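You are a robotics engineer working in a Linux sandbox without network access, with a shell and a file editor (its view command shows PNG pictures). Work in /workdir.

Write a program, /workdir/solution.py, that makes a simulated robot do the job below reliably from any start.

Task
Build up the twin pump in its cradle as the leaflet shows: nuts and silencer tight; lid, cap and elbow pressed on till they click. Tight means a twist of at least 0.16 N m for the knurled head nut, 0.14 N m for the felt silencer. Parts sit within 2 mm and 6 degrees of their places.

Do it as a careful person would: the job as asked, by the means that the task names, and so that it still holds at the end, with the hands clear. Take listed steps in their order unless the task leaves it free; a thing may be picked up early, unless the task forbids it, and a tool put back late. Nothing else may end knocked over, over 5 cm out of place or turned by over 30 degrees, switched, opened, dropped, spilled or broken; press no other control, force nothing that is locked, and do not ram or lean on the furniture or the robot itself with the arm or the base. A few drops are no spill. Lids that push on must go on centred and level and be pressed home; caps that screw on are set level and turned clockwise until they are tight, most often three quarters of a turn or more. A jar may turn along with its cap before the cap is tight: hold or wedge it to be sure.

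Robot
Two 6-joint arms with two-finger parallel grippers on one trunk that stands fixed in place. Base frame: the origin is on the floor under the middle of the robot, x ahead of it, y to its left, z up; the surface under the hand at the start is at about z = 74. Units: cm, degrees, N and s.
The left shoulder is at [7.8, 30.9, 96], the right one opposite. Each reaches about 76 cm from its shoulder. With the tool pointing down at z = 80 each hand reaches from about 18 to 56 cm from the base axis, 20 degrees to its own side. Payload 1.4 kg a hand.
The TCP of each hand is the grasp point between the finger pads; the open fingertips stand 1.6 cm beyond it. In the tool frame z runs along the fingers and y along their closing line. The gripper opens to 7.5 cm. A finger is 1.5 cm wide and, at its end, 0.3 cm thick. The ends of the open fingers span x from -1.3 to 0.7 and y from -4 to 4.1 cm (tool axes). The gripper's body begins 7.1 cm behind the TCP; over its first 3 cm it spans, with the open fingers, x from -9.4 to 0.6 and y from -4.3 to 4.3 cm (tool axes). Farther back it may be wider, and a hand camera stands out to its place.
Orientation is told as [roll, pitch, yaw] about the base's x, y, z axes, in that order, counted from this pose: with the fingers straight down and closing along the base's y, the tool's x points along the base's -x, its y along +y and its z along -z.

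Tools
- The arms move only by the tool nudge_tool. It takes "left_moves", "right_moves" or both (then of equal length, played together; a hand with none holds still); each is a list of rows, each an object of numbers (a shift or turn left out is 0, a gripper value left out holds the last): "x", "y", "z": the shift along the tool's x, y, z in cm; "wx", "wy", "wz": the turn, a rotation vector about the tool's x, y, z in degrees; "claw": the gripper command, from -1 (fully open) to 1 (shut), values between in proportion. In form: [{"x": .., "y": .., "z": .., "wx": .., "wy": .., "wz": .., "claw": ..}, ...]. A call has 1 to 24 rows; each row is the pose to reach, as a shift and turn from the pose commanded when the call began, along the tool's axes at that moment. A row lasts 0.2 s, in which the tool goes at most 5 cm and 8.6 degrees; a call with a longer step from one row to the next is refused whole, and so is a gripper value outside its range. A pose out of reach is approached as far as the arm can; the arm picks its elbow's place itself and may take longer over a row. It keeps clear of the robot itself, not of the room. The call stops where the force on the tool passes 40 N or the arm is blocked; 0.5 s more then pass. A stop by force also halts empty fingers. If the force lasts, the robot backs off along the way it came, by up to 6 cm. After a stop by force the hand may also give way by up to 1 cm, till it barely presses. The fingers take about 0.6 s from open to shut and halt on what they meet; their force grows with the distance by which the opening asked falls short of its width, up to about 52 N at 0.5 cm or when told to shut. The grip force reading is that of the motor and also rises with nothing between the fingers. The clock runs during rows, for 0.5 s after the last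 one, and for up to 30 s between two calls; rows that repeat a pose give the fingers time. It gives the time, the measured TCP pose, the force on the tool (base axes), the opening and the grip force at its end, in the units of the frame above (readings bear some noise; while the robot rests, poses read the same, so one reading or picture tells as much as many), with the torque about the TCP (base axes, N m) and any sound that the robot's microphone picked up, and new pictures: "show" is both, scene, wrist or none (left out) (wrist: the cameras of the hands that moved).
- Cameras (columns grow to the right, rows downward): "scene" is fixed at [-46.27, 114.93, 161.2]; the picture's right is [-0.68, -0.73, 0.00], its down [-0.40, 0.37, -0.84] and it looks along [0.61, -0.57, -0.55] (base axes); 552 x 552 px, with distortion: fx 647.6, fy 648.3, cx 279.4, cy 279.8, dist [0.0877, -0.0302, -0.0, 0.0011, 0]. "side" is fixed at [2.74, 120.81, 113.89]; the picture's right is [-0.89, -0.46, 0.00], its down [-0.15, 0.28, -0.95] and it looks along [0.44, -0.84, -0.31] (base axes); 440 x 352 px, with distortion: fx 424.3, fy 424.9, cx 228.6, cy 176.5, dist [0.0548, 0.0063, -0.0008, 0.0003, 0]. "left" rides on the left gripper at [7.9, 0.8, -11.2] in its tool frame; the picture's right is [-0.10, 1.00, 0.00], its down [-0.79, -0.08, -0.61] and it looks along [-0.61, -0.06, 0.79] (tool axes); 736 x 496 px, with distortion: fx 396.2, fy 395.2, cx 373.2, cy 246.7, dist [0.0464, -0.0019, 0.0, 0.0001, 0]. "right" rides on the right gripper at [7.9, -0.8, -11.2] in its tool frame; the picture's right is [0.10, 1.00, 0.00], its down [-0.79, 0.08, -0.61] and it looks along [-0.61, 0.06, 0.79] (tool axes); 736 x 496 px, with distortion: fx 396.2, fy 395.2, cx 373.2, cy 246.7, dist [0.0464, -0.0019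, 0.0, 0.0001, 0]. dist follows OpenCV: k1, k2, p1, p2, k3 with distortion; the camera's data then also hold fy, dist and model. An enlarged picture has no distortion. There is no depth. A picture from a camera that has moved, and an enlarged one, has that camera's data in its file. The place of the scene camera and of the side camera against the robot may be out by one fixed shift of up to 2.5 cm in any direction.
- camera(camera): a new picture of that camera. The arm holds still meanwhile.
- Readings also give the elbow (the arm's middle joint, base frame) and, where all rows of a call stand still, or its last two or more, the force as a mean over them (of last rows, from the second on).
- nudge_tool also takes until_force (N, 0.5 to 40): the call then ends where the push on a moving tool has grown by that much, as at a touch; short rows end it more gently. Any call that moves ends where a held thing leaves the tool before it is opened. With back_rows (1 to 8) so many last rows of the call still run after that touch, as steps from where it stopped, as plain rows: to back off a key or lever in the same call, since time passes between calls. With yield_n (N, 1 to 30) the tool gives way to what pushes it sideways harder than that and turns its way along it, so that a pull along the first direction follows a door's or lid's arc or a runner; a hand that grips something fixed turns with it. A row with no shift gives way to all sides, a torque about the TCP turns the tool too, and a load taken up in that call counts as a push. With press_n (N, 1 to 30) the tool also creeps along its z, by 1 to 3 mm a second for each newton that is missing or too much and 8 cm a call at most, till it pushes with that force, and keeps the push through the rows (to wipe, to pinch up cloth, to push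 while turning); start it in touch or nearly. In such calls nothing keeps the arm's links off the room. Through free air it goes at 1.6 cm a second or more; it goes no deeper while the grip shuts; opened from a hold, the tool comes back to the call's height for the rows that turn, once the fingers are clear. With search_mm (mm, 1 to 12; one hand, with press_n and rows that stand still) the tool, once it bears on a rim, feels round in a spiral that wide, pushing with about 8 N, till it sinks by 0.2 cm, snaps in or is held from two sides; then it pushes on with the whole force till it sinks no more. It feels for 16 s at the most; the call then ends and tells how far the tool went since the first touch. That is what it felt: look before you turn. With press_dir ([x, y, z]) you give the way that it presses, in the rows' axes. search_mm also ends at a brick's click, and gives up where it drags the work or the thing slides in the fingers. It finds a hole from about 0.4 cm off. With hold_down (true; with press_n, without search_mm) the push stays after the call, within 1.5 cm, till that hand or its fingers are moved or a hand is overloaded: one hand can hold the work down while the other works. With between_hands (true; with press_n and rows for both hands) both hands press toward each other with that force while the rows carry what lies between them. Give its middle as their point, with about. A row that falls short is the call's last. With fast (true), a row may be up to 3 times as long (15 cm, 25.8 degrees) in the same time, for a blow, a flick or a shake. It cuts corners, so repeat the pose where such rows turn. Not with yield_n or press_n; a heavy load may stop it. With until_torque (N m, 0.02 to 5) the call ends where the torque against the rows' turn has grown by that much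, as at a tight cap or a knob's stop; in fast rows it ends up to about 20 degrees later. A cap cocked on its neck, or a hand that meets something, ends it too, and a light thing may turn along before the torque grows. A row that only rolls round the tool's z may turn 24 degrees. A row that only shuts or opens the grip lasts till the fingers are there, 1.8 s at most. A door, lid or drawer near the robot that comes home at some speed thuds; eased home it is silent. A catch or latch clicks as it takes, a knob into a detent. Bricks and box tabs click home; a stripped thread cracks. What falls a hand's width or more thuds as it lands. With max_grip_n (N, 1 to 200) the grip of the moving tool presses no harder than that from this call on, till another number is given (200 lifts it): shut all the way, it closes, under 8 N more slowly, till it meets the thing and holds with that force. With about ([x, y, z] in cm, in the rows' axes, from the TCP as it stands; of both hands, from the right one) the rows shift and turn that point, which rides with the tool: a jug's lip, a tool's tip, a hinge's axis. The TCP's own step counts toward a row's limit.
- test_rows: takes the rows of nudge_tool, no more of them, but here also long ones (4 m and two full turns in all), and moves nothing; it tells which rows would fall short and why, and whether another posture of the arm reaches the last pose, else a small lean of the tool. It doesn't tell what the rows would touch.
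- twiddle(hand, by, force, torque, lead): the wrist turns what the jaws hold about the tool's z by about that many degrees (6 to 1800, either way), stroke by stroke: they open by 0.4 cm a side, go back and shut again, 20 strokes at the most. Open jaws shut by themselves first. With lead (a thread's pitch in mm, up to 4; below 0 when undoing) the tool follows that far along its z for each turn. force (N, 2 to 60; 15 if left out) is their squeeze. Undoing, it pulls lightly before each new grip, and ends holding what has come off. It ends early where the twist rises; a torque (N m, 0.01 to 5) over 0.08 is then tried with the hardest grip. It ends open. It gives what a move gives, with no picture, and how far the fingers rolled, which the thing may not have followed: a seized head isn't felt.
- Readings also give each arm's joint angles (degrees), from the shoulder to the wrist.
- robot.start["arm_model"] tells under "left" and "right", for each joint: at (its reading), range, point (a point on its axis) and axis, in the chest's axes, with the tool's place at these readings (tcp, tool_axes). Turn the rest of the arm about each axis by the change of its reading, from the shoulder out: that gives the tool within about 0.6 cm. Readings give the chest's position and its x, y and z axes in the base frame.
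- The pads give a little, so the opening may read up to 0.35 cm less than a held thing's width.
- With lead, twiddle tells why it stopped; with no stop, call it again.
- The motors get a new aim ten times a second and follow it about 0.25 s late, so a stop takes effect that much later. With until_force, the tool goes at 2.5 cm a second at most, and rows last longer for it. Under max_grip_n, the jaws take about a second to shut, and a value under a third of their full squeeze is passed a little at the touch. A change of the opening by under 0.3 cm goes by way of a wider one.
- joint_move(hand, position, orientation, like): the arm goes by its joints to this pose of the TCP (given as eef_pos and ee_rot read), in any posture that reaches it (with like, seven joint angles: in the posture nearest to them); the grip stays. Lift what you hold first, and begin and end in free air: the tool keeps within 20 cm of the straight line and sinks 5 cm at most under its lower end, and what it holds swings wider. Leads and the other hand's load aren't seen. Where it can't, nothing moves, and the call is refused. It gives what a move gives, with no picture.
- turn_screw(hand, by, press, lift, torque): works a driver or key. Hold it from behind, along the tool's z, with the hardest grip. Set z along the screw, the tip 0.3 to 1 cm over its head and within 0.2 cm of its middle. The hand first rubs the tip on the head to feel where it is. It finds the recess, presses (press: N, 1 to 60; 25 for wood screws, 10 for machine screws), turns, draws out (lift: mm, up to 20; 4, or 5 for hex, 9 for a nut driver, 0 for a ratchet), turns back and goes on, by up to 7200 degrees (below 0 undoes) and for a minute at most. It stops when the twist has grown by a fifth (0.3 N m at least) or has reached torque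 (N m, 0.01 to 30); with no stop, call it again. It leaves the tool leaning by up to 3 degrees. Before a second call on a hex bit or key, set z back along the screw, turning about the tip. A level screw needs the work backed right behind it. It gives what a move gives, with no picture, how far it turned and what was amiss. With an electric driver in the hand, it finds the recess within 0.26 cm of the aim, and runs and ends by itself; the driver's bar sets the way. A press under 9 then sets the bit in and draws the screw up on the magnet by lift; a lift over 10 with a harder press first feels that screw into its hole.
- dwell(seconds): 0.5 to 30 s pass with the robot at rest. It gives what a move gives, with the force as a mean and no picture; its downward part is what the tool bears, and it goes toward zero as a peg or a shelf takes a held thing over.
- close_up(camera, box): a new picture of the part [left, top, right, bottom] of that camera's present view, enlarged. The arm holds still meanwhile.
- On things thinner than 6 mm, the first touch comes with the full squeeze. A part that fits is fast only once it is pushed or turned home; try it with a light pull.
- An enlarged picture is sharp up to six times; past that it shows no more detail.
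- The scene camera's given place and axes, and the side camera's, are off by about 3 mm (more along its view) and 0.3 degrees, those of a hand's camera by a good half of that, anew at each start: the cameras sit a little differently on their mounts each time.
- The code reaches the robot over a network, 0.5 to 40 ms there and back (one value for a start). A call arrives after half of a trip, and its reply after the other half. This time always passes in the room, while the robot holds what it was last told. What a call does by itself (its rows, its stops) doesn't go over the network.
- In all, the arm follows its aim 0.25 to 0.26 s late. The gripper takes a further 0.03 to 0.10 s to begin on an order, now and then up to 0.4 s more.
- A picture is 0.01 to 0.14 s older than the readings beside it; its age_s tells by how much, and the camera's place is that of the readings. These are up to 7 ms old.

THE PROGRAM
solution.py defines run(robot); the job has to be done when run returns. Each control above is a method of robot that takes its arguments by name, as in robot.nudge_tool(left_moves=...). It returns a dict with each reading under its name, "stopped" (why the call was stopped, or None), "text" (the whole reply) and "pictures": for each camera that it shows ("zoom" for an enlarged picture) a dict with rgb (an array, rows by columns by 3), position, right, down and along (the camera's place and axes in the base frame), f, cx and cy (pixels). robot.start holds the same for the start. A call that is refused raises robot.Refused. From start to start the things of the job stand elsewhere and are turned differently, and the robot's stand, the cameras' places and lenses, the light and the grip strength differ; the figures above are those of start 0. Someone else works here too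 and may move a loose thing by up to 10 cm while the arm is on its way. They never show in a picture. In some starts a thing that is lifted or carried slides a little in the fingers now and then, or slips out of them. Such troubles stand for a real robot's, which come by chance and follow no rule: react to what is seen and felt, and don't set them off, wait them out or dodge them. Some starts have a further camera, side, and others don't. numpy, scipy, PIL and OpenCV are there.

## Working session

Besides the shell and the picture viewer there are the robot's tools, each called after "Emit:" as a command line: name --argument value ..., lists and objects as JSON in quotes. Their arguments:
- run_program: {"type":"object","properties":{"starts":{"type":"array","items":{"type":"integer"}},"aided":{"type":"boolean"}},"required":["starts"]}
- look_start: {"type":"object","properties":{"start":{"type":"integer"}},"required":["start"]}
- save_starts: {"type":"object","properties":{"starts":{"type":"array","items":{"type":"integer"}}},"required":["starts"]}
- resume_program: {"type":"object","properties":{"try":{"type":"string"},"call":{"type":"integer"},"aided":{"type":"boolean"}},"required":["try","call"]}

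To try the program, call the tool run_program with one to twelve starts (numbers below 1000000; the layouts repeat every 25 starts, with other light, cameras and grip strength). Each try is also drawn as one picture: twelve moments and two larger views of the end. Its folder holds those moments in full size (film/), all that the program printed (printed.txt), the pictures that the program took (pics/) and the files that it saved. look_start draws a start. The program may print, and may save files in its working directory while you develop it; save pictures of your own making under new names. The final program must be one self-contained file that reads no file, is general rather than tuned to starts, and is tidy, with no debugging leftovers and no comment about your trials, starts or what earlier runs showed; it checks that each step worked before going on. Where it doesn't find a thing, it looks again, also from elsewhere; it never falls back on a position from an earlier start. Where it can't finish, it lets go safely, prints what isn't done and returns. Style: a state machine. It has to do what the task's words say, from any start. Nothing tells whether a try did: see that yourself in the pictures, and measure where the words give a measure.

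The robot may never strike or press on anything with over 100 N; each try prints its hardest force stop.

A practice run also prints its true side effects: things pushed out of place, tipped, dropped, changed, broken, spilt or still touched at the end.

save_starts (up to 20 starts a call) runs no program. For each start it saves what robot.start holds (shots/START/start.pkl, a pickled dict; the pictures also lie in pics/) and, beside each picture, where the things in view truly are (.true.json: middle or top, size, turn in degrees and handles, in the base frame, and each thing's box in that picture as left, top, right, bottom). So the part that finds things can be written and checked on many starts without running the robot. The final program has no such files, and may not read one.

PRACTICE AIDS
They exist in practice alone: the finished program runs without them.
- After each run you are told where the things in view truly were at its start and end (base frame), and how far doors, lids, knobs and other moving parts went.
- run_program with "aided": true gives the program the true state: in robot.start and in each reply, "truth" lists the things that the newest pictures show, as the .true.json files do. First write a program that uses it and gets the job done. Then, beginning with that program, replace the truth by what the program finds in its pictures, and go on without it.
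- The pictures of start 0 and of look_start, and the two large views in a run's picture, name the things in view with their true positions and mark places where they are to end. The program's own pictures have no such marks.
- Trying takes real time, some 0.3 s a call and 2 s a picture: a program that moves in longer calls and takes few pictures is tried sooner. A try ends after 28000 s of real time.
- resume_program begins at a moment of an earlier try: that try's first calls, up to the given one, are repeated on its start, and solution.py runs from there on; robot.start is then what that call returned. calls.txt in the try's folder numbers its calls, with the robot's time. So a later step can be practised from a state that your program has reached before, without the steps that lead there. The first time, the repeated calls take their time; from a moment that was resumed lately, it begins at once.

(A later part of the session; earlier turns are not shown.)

```bash
cd /workdir && wc -l src/*.py && cat src/h_job.py
```

```text
   118 src/a_base.py
   418 src/b_vision.py
   173 src/c_parts.py
   205 src/c_parts_kinds.py
   375 src/d_arm.py
    97 src/e_route.py
   206 src/f_bench.py
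   496 src/g_hand.py
   536 src/h_job.py
  2624 total


# ---------------------------------------------------------------- the job

class Step:
    """One part of the leaflet and its seat in the pump's frame."""

    def __init__(self, kind, x, y, z, yaw=0.0):
        self.kind, self.seat = kind, pose([x, y, z], yaw=yaw)
        self.clear = max(kind.lead + 1.5, 19.5 - z if abs(y) > 3 else 0)
        self.tilts = (0, 10, 20, 30, 40) if kind in (NUT, ELBOW, SILENCER) else (0, 10, 20)


def leaflet_steps():
    steps = [Step(CAPACITOR, 6, 0, 7.93), Step(LID, -4.5, 0, 10.1), Step(CAP, 6, 0, 13.47)]
    for kind, z in ((SLEEVE, 10.7), (PLATE, 13.96), (REED, 14.9), (GASKET, 14.9)):
        steps += [Step(kind, 0, y, z) for y in BANKS]
    steps += [Step(BLACK_HEAD, 0, 6, 15.2), Step(SILVER_HEAD, 0, -6, 15.2, 180)]
    steps += [Step(NUT, x, y, 17.3) for y in BANKS for x in STUDS]
    return steps + [Step(ELBOW, 0, -7.2, 16.63), Step(SILENCER, 0, 7.2, 16.75), Step(PIPE, 0, 0, 16.5)]


class Plan:
    """Which hand takes which part how, where it brings it, and the state that does so."""

    def __init__(self, cost, hand, part, grasp, target, then):
        self.cost, self.hand, self.part, self.grasp, self.target, self.then = cost, hand, part, grasp, target, then


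class Planner:
    """Finds ways to get a part to its seat: straight, by way of a place on the table, or after dragging it nearer."""

    TILTS = range(-30, 56, 5)

    def __init__(self, bench, fitter, step, failed=()):
        self.bench, self.fitter, self.hands, self.kind = bench, fitter, (fitter, fitter.other), step.kind
        self.failed = failed
        self.seatings = []
        seats, obstacles, assembly = self.kind.alike(step.seat), bench.obstacles(), bench.assembly()
        for grasp in self.kind.grasps(step.tilts):
            tools = withdrawn(grasp.tool(bench.gauge.pump @ seats), 1, 0.6)
            costs = fitter.rate(tools, grasp.loose, obstacles, 20, step.clear, 0.05)
            for k, eye in enumerate((inverse(bench.gauge.pump) @ tools @ fitter.mount)[:, :3, 3]):
                if np.isfinite(costs[k]):
                    hidden = assembly.hides(eye, carry(seats[k], self.kind.hull) + (self.kind.lead + 0.5) * UP, 0.3).mean()
                    costs[k] += 8 * hidden if hidden < 0.27 else np.inf
            if self.kind.fastening == "screw":
                free = fitter.free_to_turn(grasp.hold, grasp.wide, pose(0.5 * UP) @ bench.gauge.pump @ seats, obstacles)
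                room = np.cumprod([np.roll(free, k) for k in range(13)], 0).sum(0)
                costs += np.where(room > 3, 0.3 * (13 - room), np.inf)
            if np.isfinite(costs.min()):
                self.seatings.append((costs.min() + 0.04 * abs(grasp.tilt), grasp, seats[np.argmin(costs)]))

    def plan(self):
        """The best plan for any of the loose parts of the kind, or None."""
        for way in (self.direct, self.staged, self.dragged) if self.seatings else ():
            plans = [plan for part in self.bench.loose if part.kind is self.kind
                     for plan in way(part, self.bench.obstacles(part))]
            if plans:
                return min(plans, key=lambda plan: plan.cost + 5 * (plan.part.belief < 2))
        return None

    def shunned(self, hand, part, grasp):
        """The added cost of a way that is like those which have gone wrong."""
        return 1.5 * sum(plan.hand is hand and abs(plan.grasp.tilt - grasp.tilt) < 4 and norm(plan.part.place - part.place) < 5
                         for plan in self.failed)

    def direct_costs(self, poses, obstacles):
        """For each pose of the part, the cost of seating it from there."""
        return np.min([cost + self.fitter.pick_costs(self.kind, grasp, poses, obstacles)[0]
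                       for cost, grasp, _ in self.seatings], 0)

    def remoteness(self, poses):
        """How far each pose is beyond the fitter's easy reach."""
        return np.maximum(np.linalg.norm((poses[..., :3, 3] - self.fitter.chain.foot)[..., :2], axis=-1) - 42, 0)

    def direct(self, part, obstacles):
        for cost, grasp, seat in self.seatings:
            cost += self.fitter.pick_costs(self.kind, grasp, part.level[None], obstacles)[0][0]
            if np.isfinite(cost):
                yield Plan(cost + self.shunned(self.fitter, part, grasp), self.fitter, part, grasp, seat, "bring")

    def places(self, hand, grasp, origin, obstacles, toll=0.015):
        """Where a hand can set the part down: the poses, the way it holds the part in each, and the costs.

        Each cm from the origin costs `toll`.
        """
        grid, free = self.bench.floor(2.0)
        room = obstacles.gaps(grid[free] + 0.5 * UP, self.kind.radius, 4.0)
        spots, room = upright_poses(grid[free], [0], TABLE)[room > 1.0], room[room > 1.0]
        far = np.linalg.norm((spots[:, :3, 3] - hand.chain.foot)[:, :2], axis=1)
        worth = room - 0.2 * self.remoteness(spots) - 0.2 * np.maximum(np.abs(far - 36 - 0.35 * grasp.tilt) - 8, 0)
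        best = np.argsort(toll * np.linalg.norm(spots[:, :3, 3] - origin, axis=1) - worth)[:30]
        poses = upright_poses(spots[best, :3, 3], range(0, self.kind.period or 1, 20), TABLE)
        costs, ways = hand.pick_costs(self.kind, grasp, poses, obstacles)
        costs += toll * np.linalg.norm(poses[:, :3, 3] - origin, axis=1)
        return (values[np.isfinite(costs)] for values in (poses, ways, costs))

    def takes(self, part, grasps, obstacles):
        """Which hands can take the part with which of these grasps, and at what cost; the best first."""
        takes = [(hand.pick_costs(self.kind, grasp, part.level[None], obstacles)[0][0] + 0.03 * abs(grasp.tilt)
                  + self.shunned(hand, part, grasp), hand, grasp) for hand in self.hands for grasp in grasps]
        return sorted((take for take in takes if np.isfinite(take[0])), key=lambda take: take[0])

    def staged(self, part, obstacles):
        grasps, halfway = self.kind.grasps(self.TILTS), []
        takes = self.takes(part, grasps, obstacles) or self.takes(
            part, [grasp.swayed(sway) for grasp in grasps if grasp.width < 3.6 for sway in (-8, 8)], obstacles)
        for cost, hand, grasp in takes[:6]:
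            poses, ways, puts = self.places(hand, grasp.swayed(0), part.place, obstacles)
            if len(poses):
                totals = cost + puts + self.direct_costs(poses, obstacles)
                if np.isfinite(totals.min()):
                    return [Plan(totals.min(), hand, part, grasp, ways[np.argmin(totals)], "stage")]
                totals = cost + puts + 0.3 * self.remoteness(poses)
                if self.remoteness(poses[np.argmin(totals)]) < self.remoteness(part.pose) - 4:
                    halfway.append(Plan(totals.min() + 10, hand, part, grasp, ways[np.argmin(totals)], "stage"))
        return halfway

    def dragged(self, part, obstacles):
        kind = self.kind
        if part.rest or kind.rim is None:
            return
        shifts = np.array([length * level_dir(angle) for angle in range(0, 360, 15) for length in (3, 5, 7, 10, 13)])
        track = carry(part.level, kind.bulk) + shifts[:, None, None] * np.linspace(0, 1, 8)[:, None, None]
        gaps = obstacles.gaps(track, 0.0, 2.5).min(2)
        free = (gaps > np.minimum(0.5 * gaps[:, :1] - 0.1, 1.0)).all(1) & (track[:, -1, :, 0].min(1) > Bench.NEAR_EDGE + 2)
        shifts, gaps = shifts[free], gaps[free]
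        if not len(shifts):
            return
        ends = upright_poses(part.place + shifts, [yaw_of(part.pose)], TABLE)
        for hand in self.hands:
            if norm((part.place - hand.chain.foot)[:2]) > 78:
                continue
            later = np.min([hand.pick_costs(kind, grasp, ends, obstacles)[0] + 0.06 * grasp.tilt
                            for grasp in kind.grasps([0, 15, 30, 40])], 0)
            far = np.linalg.norm((ends[:, :3, 3] - hand.chain.foot)[:, :2], axis=1)
            hemmed = 9 - obstacles.gaps(ends[:, :3, 3] + 10 * UP, 0.0, 9.0)
            totals = np.minimum(later, 6 + 0.3 * np.abs(far - 40) + hemmed) + 0.05 * np.linalg.norm(shifts, axis=1) - 0.5 * gaps.min(1)
            best, shunned = np.inf, [plan.grasp for plan in self.failed if plan.hand is hand and plan.then == "drag"]
            for k in np.argsort(totals)[:40]:
                if totals[k] + 1.5 > best:
                    break
                cost, hook = hand.hook(part, shifts[k], obstacles, shunned)
                if totals[k] + cost < best:
                    best = totals[k] + cost
                    yield Plan(best, hand, part, hook, shifts[k], "drag")


class Job:
    """The state machine. Each state is a method that returns the name of the next one."""

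    MOVES, TROUBLES, STROKES = 24, 8, 24
    AT_THE_SEAT = ("insert", "start_thread", "screw", "release", "check", "inspect", "retake")

    def __init__(self, robot):
        self.robot, self.mishaps = robot, (Trouble, robot.Refused, ArithmeticError, LookupError, ValueError)
        self.bench = Bench(Gauge())
        self.hands = [Hand(robot, side, self.bench) for side in ("left", "right")]
        for hand, other in zip(self.hands, self.hands[::-1]):
            hand.other = other
        self.steps = leaflet_steps()
        self.fitter = self.plan = self.broken_off = None
        self.moves, self.troubles, self.failed, self.fast = 0, 0, [], False
        self.state = "prepare"

    def run(self):
        while self.state:
            self.advance()

    def advance(self):
        try:
            self.state = getattr(self, self.state)()
        except self.mishaps as trouble:
            print("%s: %s" % (self.state, trouble))
            self.troubles += 1
            if self.state != "recover":
                self.broken_off = self.state
            self.state = "recover" if self.troubles <= self.TROUBLES else "give_up"

    @property
    def step(self):
        return self.steps[0]

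    @property
    def needed(self):
        return [step.kind for step in self.steps]

    def lacking(self, belief=1):
        """The kinds of which fewer parts are known so well than are still needed."""
        known = [part.kind for part in self.bench.loose if part.belief >= belief]
        return [kind for kind in KINDS if known.count(kind) < self.needed.count(kind)]

    def use(self, hand):
        hand.other.park()
        return hand

    # -- getting to know the bench

    def prepare(self):
        for hand in self.hands:
            hand.leave(0, max(100 - hand.tool[2, 3], 1))
            hand.park()
            hand.find_mount()
        return "find_pump"

    def find_pump(self):
        for view, camera in self.overviews():
            fit = self.bench.find_pump(view, camera)
            if fit:
                self.bench.place_pump(camera @ fit.pose)
                self.bench.note_leaflet(view, self.bench.gauge.pump @ inverse(fit.pose), Shape())
                return "calibrate"
        raise Trouble("the pump is not in sight")

    def overviews(self):
        """Pictures of the table with their cameras' poses: from the fixed cameras first, then from the hands."""
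        for name in ("scene", "side"):
            if name in self.robot.start["pictures"]:
                view = View(self.robot.start["pictures"][name])
                yield view, view.stated
                view = View(self.robot.camera(camera=name)["pictures"][name])
                yield view, view.stated
        for hand in self.hands:
            for joints in self.use(hand).outlooks()[:6]:
                hand.travel(joints)
                yield hand.picture(), hand.camera

    def calibrate(self):
        """Learns each arm's errors by looking at the pump from several sides."""
        pump = self.bench.gauge.pump
        self.fitter = self.hands[0 if pump[1, 3] > 0 else 1]
        marks = carry(pump, np.r_[dots(11, (4, 8), (4, 3), (0, 0)), dots(18, (3.4, 6)), dots(1, (6, 11))])
        for hand in (self.fitter, self.fitter.other):
            postures = self.use(hand).outlooks(400)
            worth = np.sqrt(hand.sees(postures, marks, Shape(), 55.0)).sum(1)
            seen = 0
            for _ in range(7):
                joints = postures[np.argmax(worth)]
                worth *= 1 - np.exp(-(np.linalg.norm(postures - joints, axis=1) / 60) ** 2)
                hand.travel(joints)
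                seen += hand.see_pump(hand.picture(), None, 4, 2500)
                if seen == 3:
                    break
            else:
                raise Trouble("the pump doesn't show to the %s hand" % hand.side)
        return "survey"

    def survey(self):
        self.search(KINDS, belief=2)
        doubted = self.lacking(2)
        self.bench.loose = [part for part in self.bench.loose if part.belief > 1 or part.kind in doubted]
        return "choose"

    def search(self, kinds, near=None, belief=1):
        """Looks over the table with both hands till each part of these kinds has been seen `belief` times."""
        if not set(kinds) & set(self.lacking(belief)):
            return
        grid, free = self.bench.floor(2.0)
        cells = grid[free] + UP
        need = np.ones(len(cells)) if near is None else 0.02 + (np.linalg.norm(cells - near, axis=1) < 13)
        offers, heeded = {}, []
        for hand in self.hands:
            postures = hand.outlooks()
            offers[hand] = postures, hand.sees(postures, cells, self.bench.blinds())
        last = next((hand for hand in self.hands if hand is getattr(self.plan, "hand", None)), self.fitter.other)
        for _ in range(28):
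            gains = {hand: offers[hand][1] @ need * (1 if hand is last else 0.5) for hand in self.hands}
            last = max(self.hands, key=lambda hand: gains[hand].max())
            joints, values = (offer[np.argmax(gains[last])] for offer in offers[last])
            need *= 1 - 0.95 * np.sqrt(values)
            values[:] = 0
            self.use(last).travel(joints, Arm.OPEN)
            last.look_around(self.needed)
            wanted = set(kinds) & set(self.lacking(belief))
            if not wanted:
                return
            for part in self.bench.loose:
                spot = np.linalg.norm(cells - part.place, axis=1) < 3
                if part.belief < belief and part not in heeded:
                    need[spot] += 4
                    heeded.append(part)
                elif part.belief >= belief:
                    need[spot] = 0

    # -- planning

    def choose(self):
        if not self.steps:
            return "finish"
        kind = self.step.kind
        self.plan, self.moves = None, self.moves + 1
        if self.moves > self.MOVES:
            return "give_up"
        if not any(part.kind is kind for part in self.bench.loose):
            self.search([kind])
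        self.plan = Planner(self.bench, self.fitter, self.step, self.failed).plan()
        if self.plan is None:
            self.bench.loose = [part for part in self.bench.loose if part.kind is not kind and part.belief > 1]
            self.troubles += 2
            raise Trouble("no %s can be found and taken" % kind.name)
        return "approach"

    # -- moving parts

    def approach(self):
        plan, hand, part = self.plan, self.use(self.plan.hand), self.plan.part
        if plan.then != "drag":
            part.pose = hand.pick_costs(part.kind, plan.grasp, part.level[None], self.bench.obstacles(part))[1][0]
        hand.travel(hand.joints_for(withdrawn(plan.grasp.tool(part.level), 1.5, Hand.CLEAR)), plan.grasp.wide)
        before = part.place
        hand.look_around(self.needed)
        seen = hand.see_part(part, 0.6)
        self.bench.loose = [other for other in self.bench.loose if other is not part and not (seen and other.clashes(part))]
        if seen is not False:
            self.bench.loose.append(part)
        if not seen:
            self.failed.append(plan)
            self.search([part.kind], before)
            return "choose"
        tool = plan.grasp.tool(part.level)
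        tools = [tool, shifted(tool, plan.target)] if plan.then == "drag" else [tool]
        if norm(part.place - before) > 1.5 or not hand.has_room(tools, plan.grasp.wide, part):
            return "choose"
        return "drag" if plan.then == "drag" else "take"

    def drag(self):
        plan, before = self.plan, self.plan.part.place
        plan.hand.drag(plan.part, plan.grasp, plan.target)
        if (plan.part.place - before) @ unit(plan.target) < 0.7:
            self.failed.append(plan)
        return "choose"

    def take(self):
        hand, part = self.plan.hand, self.plan.part
        hand.pick(part, self.plan.grasp)
        if hand.askew or hand.barely_holds:
            print("the %s has slid in the fingers" % part.kind.name)
            return "set_down"
        return self.plan.then

    def stage(self):
        self.plan.hand.put(self.plan.target, self.needed)
        return "choose"

    def bring(self):
        hand, seat = self.fitter, self.plan.target
        hand.travel(hand.joints_for(shifted(self.bench.gauge.pump @ seat, self.step.clear * UP) @ inverse(hand.hold)))
        view = hand.picture()
        hand.see_hold(view)
        hand.see_pump(view)
        return "set_down" if hand.askew else "insert"

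    def insert(self):
        hand, seat, kind = self.fitter, self.plan.target, self.step.kind
        self.fast = False
        for _ in range(4):
            hand.settle(shifted(self.bench.gauge.pump @ seat, hand.over(seat) * UP) @ inverse(hand.hold),
                        hand.hold[:3, 3], 0.12, 0.5, 1.5, 3)
            hand.slide(shifted(self.bench.gauge.pump @ seat, (kind.lead + 0.6) * UP) @ inverse(hand.hold), 1.0)
            hand.line_up(seat, kind.lead + 0.45)
            clicks = hand.clicks
            hand.enter(seat, 0.6 if kind is GASKET else -0.6, 18 if kind.fastening == "click" else 7)
            if kind.fastening == "click":
                self.fast = hand.clicks > clicks
                if self.fast:
                    return "release"
            elif kind.fastening == "screw":
                if hand.over(seat) < kind.lead - 0.17:
                    return "start_thread"
            elif hand.over(seat) < min(kind.lead - 0.3, 0.65):
                return "release"
            hand.leave(9, kind.lead + 1 - hand.over(seat), 0.8)
        raise Trouble("the %s doesn't go on" % kind.name)

    def start_thread(self):
        """Turns the part into its thread before the fingers first let go of it."""
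        hand, part, seat = self.fitter, self.plan.part, self.plan.target
        spot = shifted(self.bench.gauge.pump @ seat, hand.over(seat) * UP)
        yaws = hand.yaw_at(spot, hand.hold) - np.arange(0, 220, 5.0)
        free = hand.free_to_turn(hand.hold, hand.grasp.wide, upright_poses(spot[None, :3, 3], yaws, spot[2, 3]),
                                 self.bench.obstacles())
        hand.swing(spot, hand.hold, yaws[np.argmin(np.r_[True, free[3:], False]) + 1], 4.0,
                   push=hand.SCREW_PUSH, until_torque=0.3)
        height = hand.over(seat)
        hand.relax()
        hand.feel_hold()
        if height > part.kind.lead - 0.15:
            raise Trouble("the %s hasn't caught its thread" % part.kind.name)
        part.pose, hand.part = shifted(seat, hand.over(seat) * UP), None
        hand.grip(hand.grasp.loose, 2)
        hand.grip(hand.grasp.wide)
        return "screw"

    def screw(self):
        """Runs the part down stroke by stroke till it withstands a firm twist."""
        hand, part, seat, gauge = self.fitter, self.plan.part, self.plan.target, self.bench.gauge
        grasp, begin, end = hand.stroke_plan(part.kind, gauge.pump @ seat, self.bench.obstacles())
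        spot = shifted(gauge.pump @ part.pose, 0.3 * UP)
        goal = grasp.tool(pose(spot[:3, 3], yaw=np.clip(hand.yaw_at(spot, grasp.hold), end, begin)))
        if norm((goal - hand.tool)[:3, 3]) > 2:
            hand.travel(hand.joints_for(shifted(goal, (grasp.depth + 1.5) * UP)), grasp.wide)
        hand.slide(goal, 1.5)
        for _ in range(self.STROKES):
            hand.swing(shifted(gauge.pump @ part.pose, 0.3 * UP), grasp.hold, begin, 8.0)
            if not hand.see_seated(part, 50.0):
                raise Trouble("the %s doesn't show on its thread" % part.kind.name)
            height = (part.pose - seat)[2, 3]
            part.pose = shifted(seat, height * UP)
            spot = gauge.pump @ part.pose
            hand.settle(grasp.tool(pose(spot[:3, 3], yaw=begin)), hand.TIPS, 0.12, 0.1, 1.5, 4)
            hand.grip(0.0)
            self.fast = hand.wind(spot, grasp.hold, end, 8.0 if height > 0.24 else 4.0)
            hand.relax()
            hand.grip(grasp.wide)
            if self.fast:
                hand.lift_off(part)
                return "check"
        raise Trouble("the %s doesn't get tight" % part.kind.name)

    def release(self):
        hand, part = self.fitter, self.plan.part
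        part.pose, hand.part = self.plan.target, None
        hand.grip(hand.grasp.loose, 2)
        hand.lift_off(part)
        return "check"

    def check(self):
        """Looks whether the part sits as it should."""
        hand, part, seat, kind = self.fitter, self.plan.part, self.plan.target, self.step.kind
        hand.grip(min(self.plan.grasp.width + 3, Arm.OPEN))
        part.pose = seat
        if not hand.see_seated(part):
            return "inspect"
        return self.judge()

    def inspect(self):
        """Looks for the part on its seat from other sides."""
        hand, part, seat, pump = self.fitter, self.plan.part, self.plan.target, self.bench.gauge.pump
        postures = hand.outlooks()
        marks = carry(pump @ seat, part.kind.hull[part.kind.hull[:, 2] > part.kind.height / 2])
        for joints in postures[np.argsort(-hand.sees(postures, marks, self.bench.blinds(), 30.0).sum(1))[:3]]:
            hand.travel(joints, Arm.OPEN)
            part.pose = seat
            if hand.see_seated(part):
                return self.judge()
        print("the %s is not on its seat" % part.kind.name)
        return "choose"

    def judge(self):
        """Names the state that follows on seeing the part at its seat."""
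        part, kind = self.plan.part, self.step.kind
        miss = inverse(self.plan.target) @ part.pose
        placed = norm(miss[:2, 3]) < 0.3 and tilt_of(miss) < 6 and (not kind.period or abs(yaw_of(miss)) < 6)
        if kind.fastening == "screw" and placed and not self.fast:
            return "screw"
        if not placed or miss[2, 3] > 0.3 or kind.fastening and not self.fast:
            return "retake"
        self.bench.fitted.append(part)
        self.steps.pop(0)
        self.moves, self.troubles, self.failed = 0, 0, []
        return "choose"

    def retake(self):
        """Takes hold of a part that sits badly, to fit it anew."""
        hand, part, grasp, seat = self.fitter, self.plan.part, self.plan.grasp, self.plan.target
        print("the %s doesn't sit right" % part.kind.name)
        self.troubles += 2
        if self.troubles > self.TROUBLES:
            return "give_up"
        where = self.bench.gauge.pump @ part.pose
        hand.travel(hand.joints_for(shifted(grasp.tool(where), self.step.clear * UP)), grasp.wide)
        hand.slide(shifted(grasp.tool(where), 0.5 * UP), 1.0)
        hand.seize(part, grasp, where)
        hand.leave(20, max(part.kind.lead + 1 - hand.over(seat), 0.5), 0.8)
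        return "insert"

    # -- trouble and the end

    def recover(self):
        """Gets the hands clear, takes stock of what they hold, and names the state to go on with."""
        plan, dropped = self.plan, False
        for hand in self.hands:
            if hand.part and not hand.holds:
                hand.part, dropped = None, True
            hand.back_off()
        if self.broken_off in ("prepare", "find_pump", "calibrate", "survey"):
            return "find_pump" if self.broken_off == "calibrate" else self.broken_off
        if plan is None:
            return "choose"
        if plan.hand.part:
            again = plan not in self.failed and self.broken_off != "set_down" and not plan.hand.askew
            self.failed.append(plan)
            return plan.then if again else "set_down"
        if self.broken_off in self.AT_THE_SEAT:
            return "inspect"
        if dropped:
            self.bench.loose.append(plan.part)
        else:
            self.failed.append(plan)
        return "choose"

    def set_down(self):
        """Puts the held part on a free place of the table, nearby if it can."""
        hand, planner = self.plan.hand, Planner(self.bench, self.fitter, self.step)
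        as_held = Grasp(hand.hold, hand.grasp.width, hand.grasp.tilt, hand.grasp.depth)
        for toll in (0.3, 0.015):
            _, ways, costs = planner.places(hand, as_held, carry(hand.tool, hand.hold[:3, 3]), self.bench.obstacles(), toll)
            if len(ways):
                hand.put(ways[np.argmin(costs)], self.needed)
                return "choose"
        raise Trouble("no place for the %s" % hand.part.kind.name)

    def give_up(self):
        print("Not done: " + ", ".join(step.kind.name for step in self.steps))
        for hand in self.hands:
            try:
                if hand.holds:
                    hand.back_off()
                    self.set_down()
                hand.part = None
                hand.back_off()
                hand.park()
            except self.mishaps as trouble:
                print("the %s hand stays where it is: %s" % (hand.side, trouble))
        return None

    def finish(self):
        for hand in self.hands:
            hand.park()
        print("The pump is built up.")
        return None


def run(robot):
    Job(robot).run()
```

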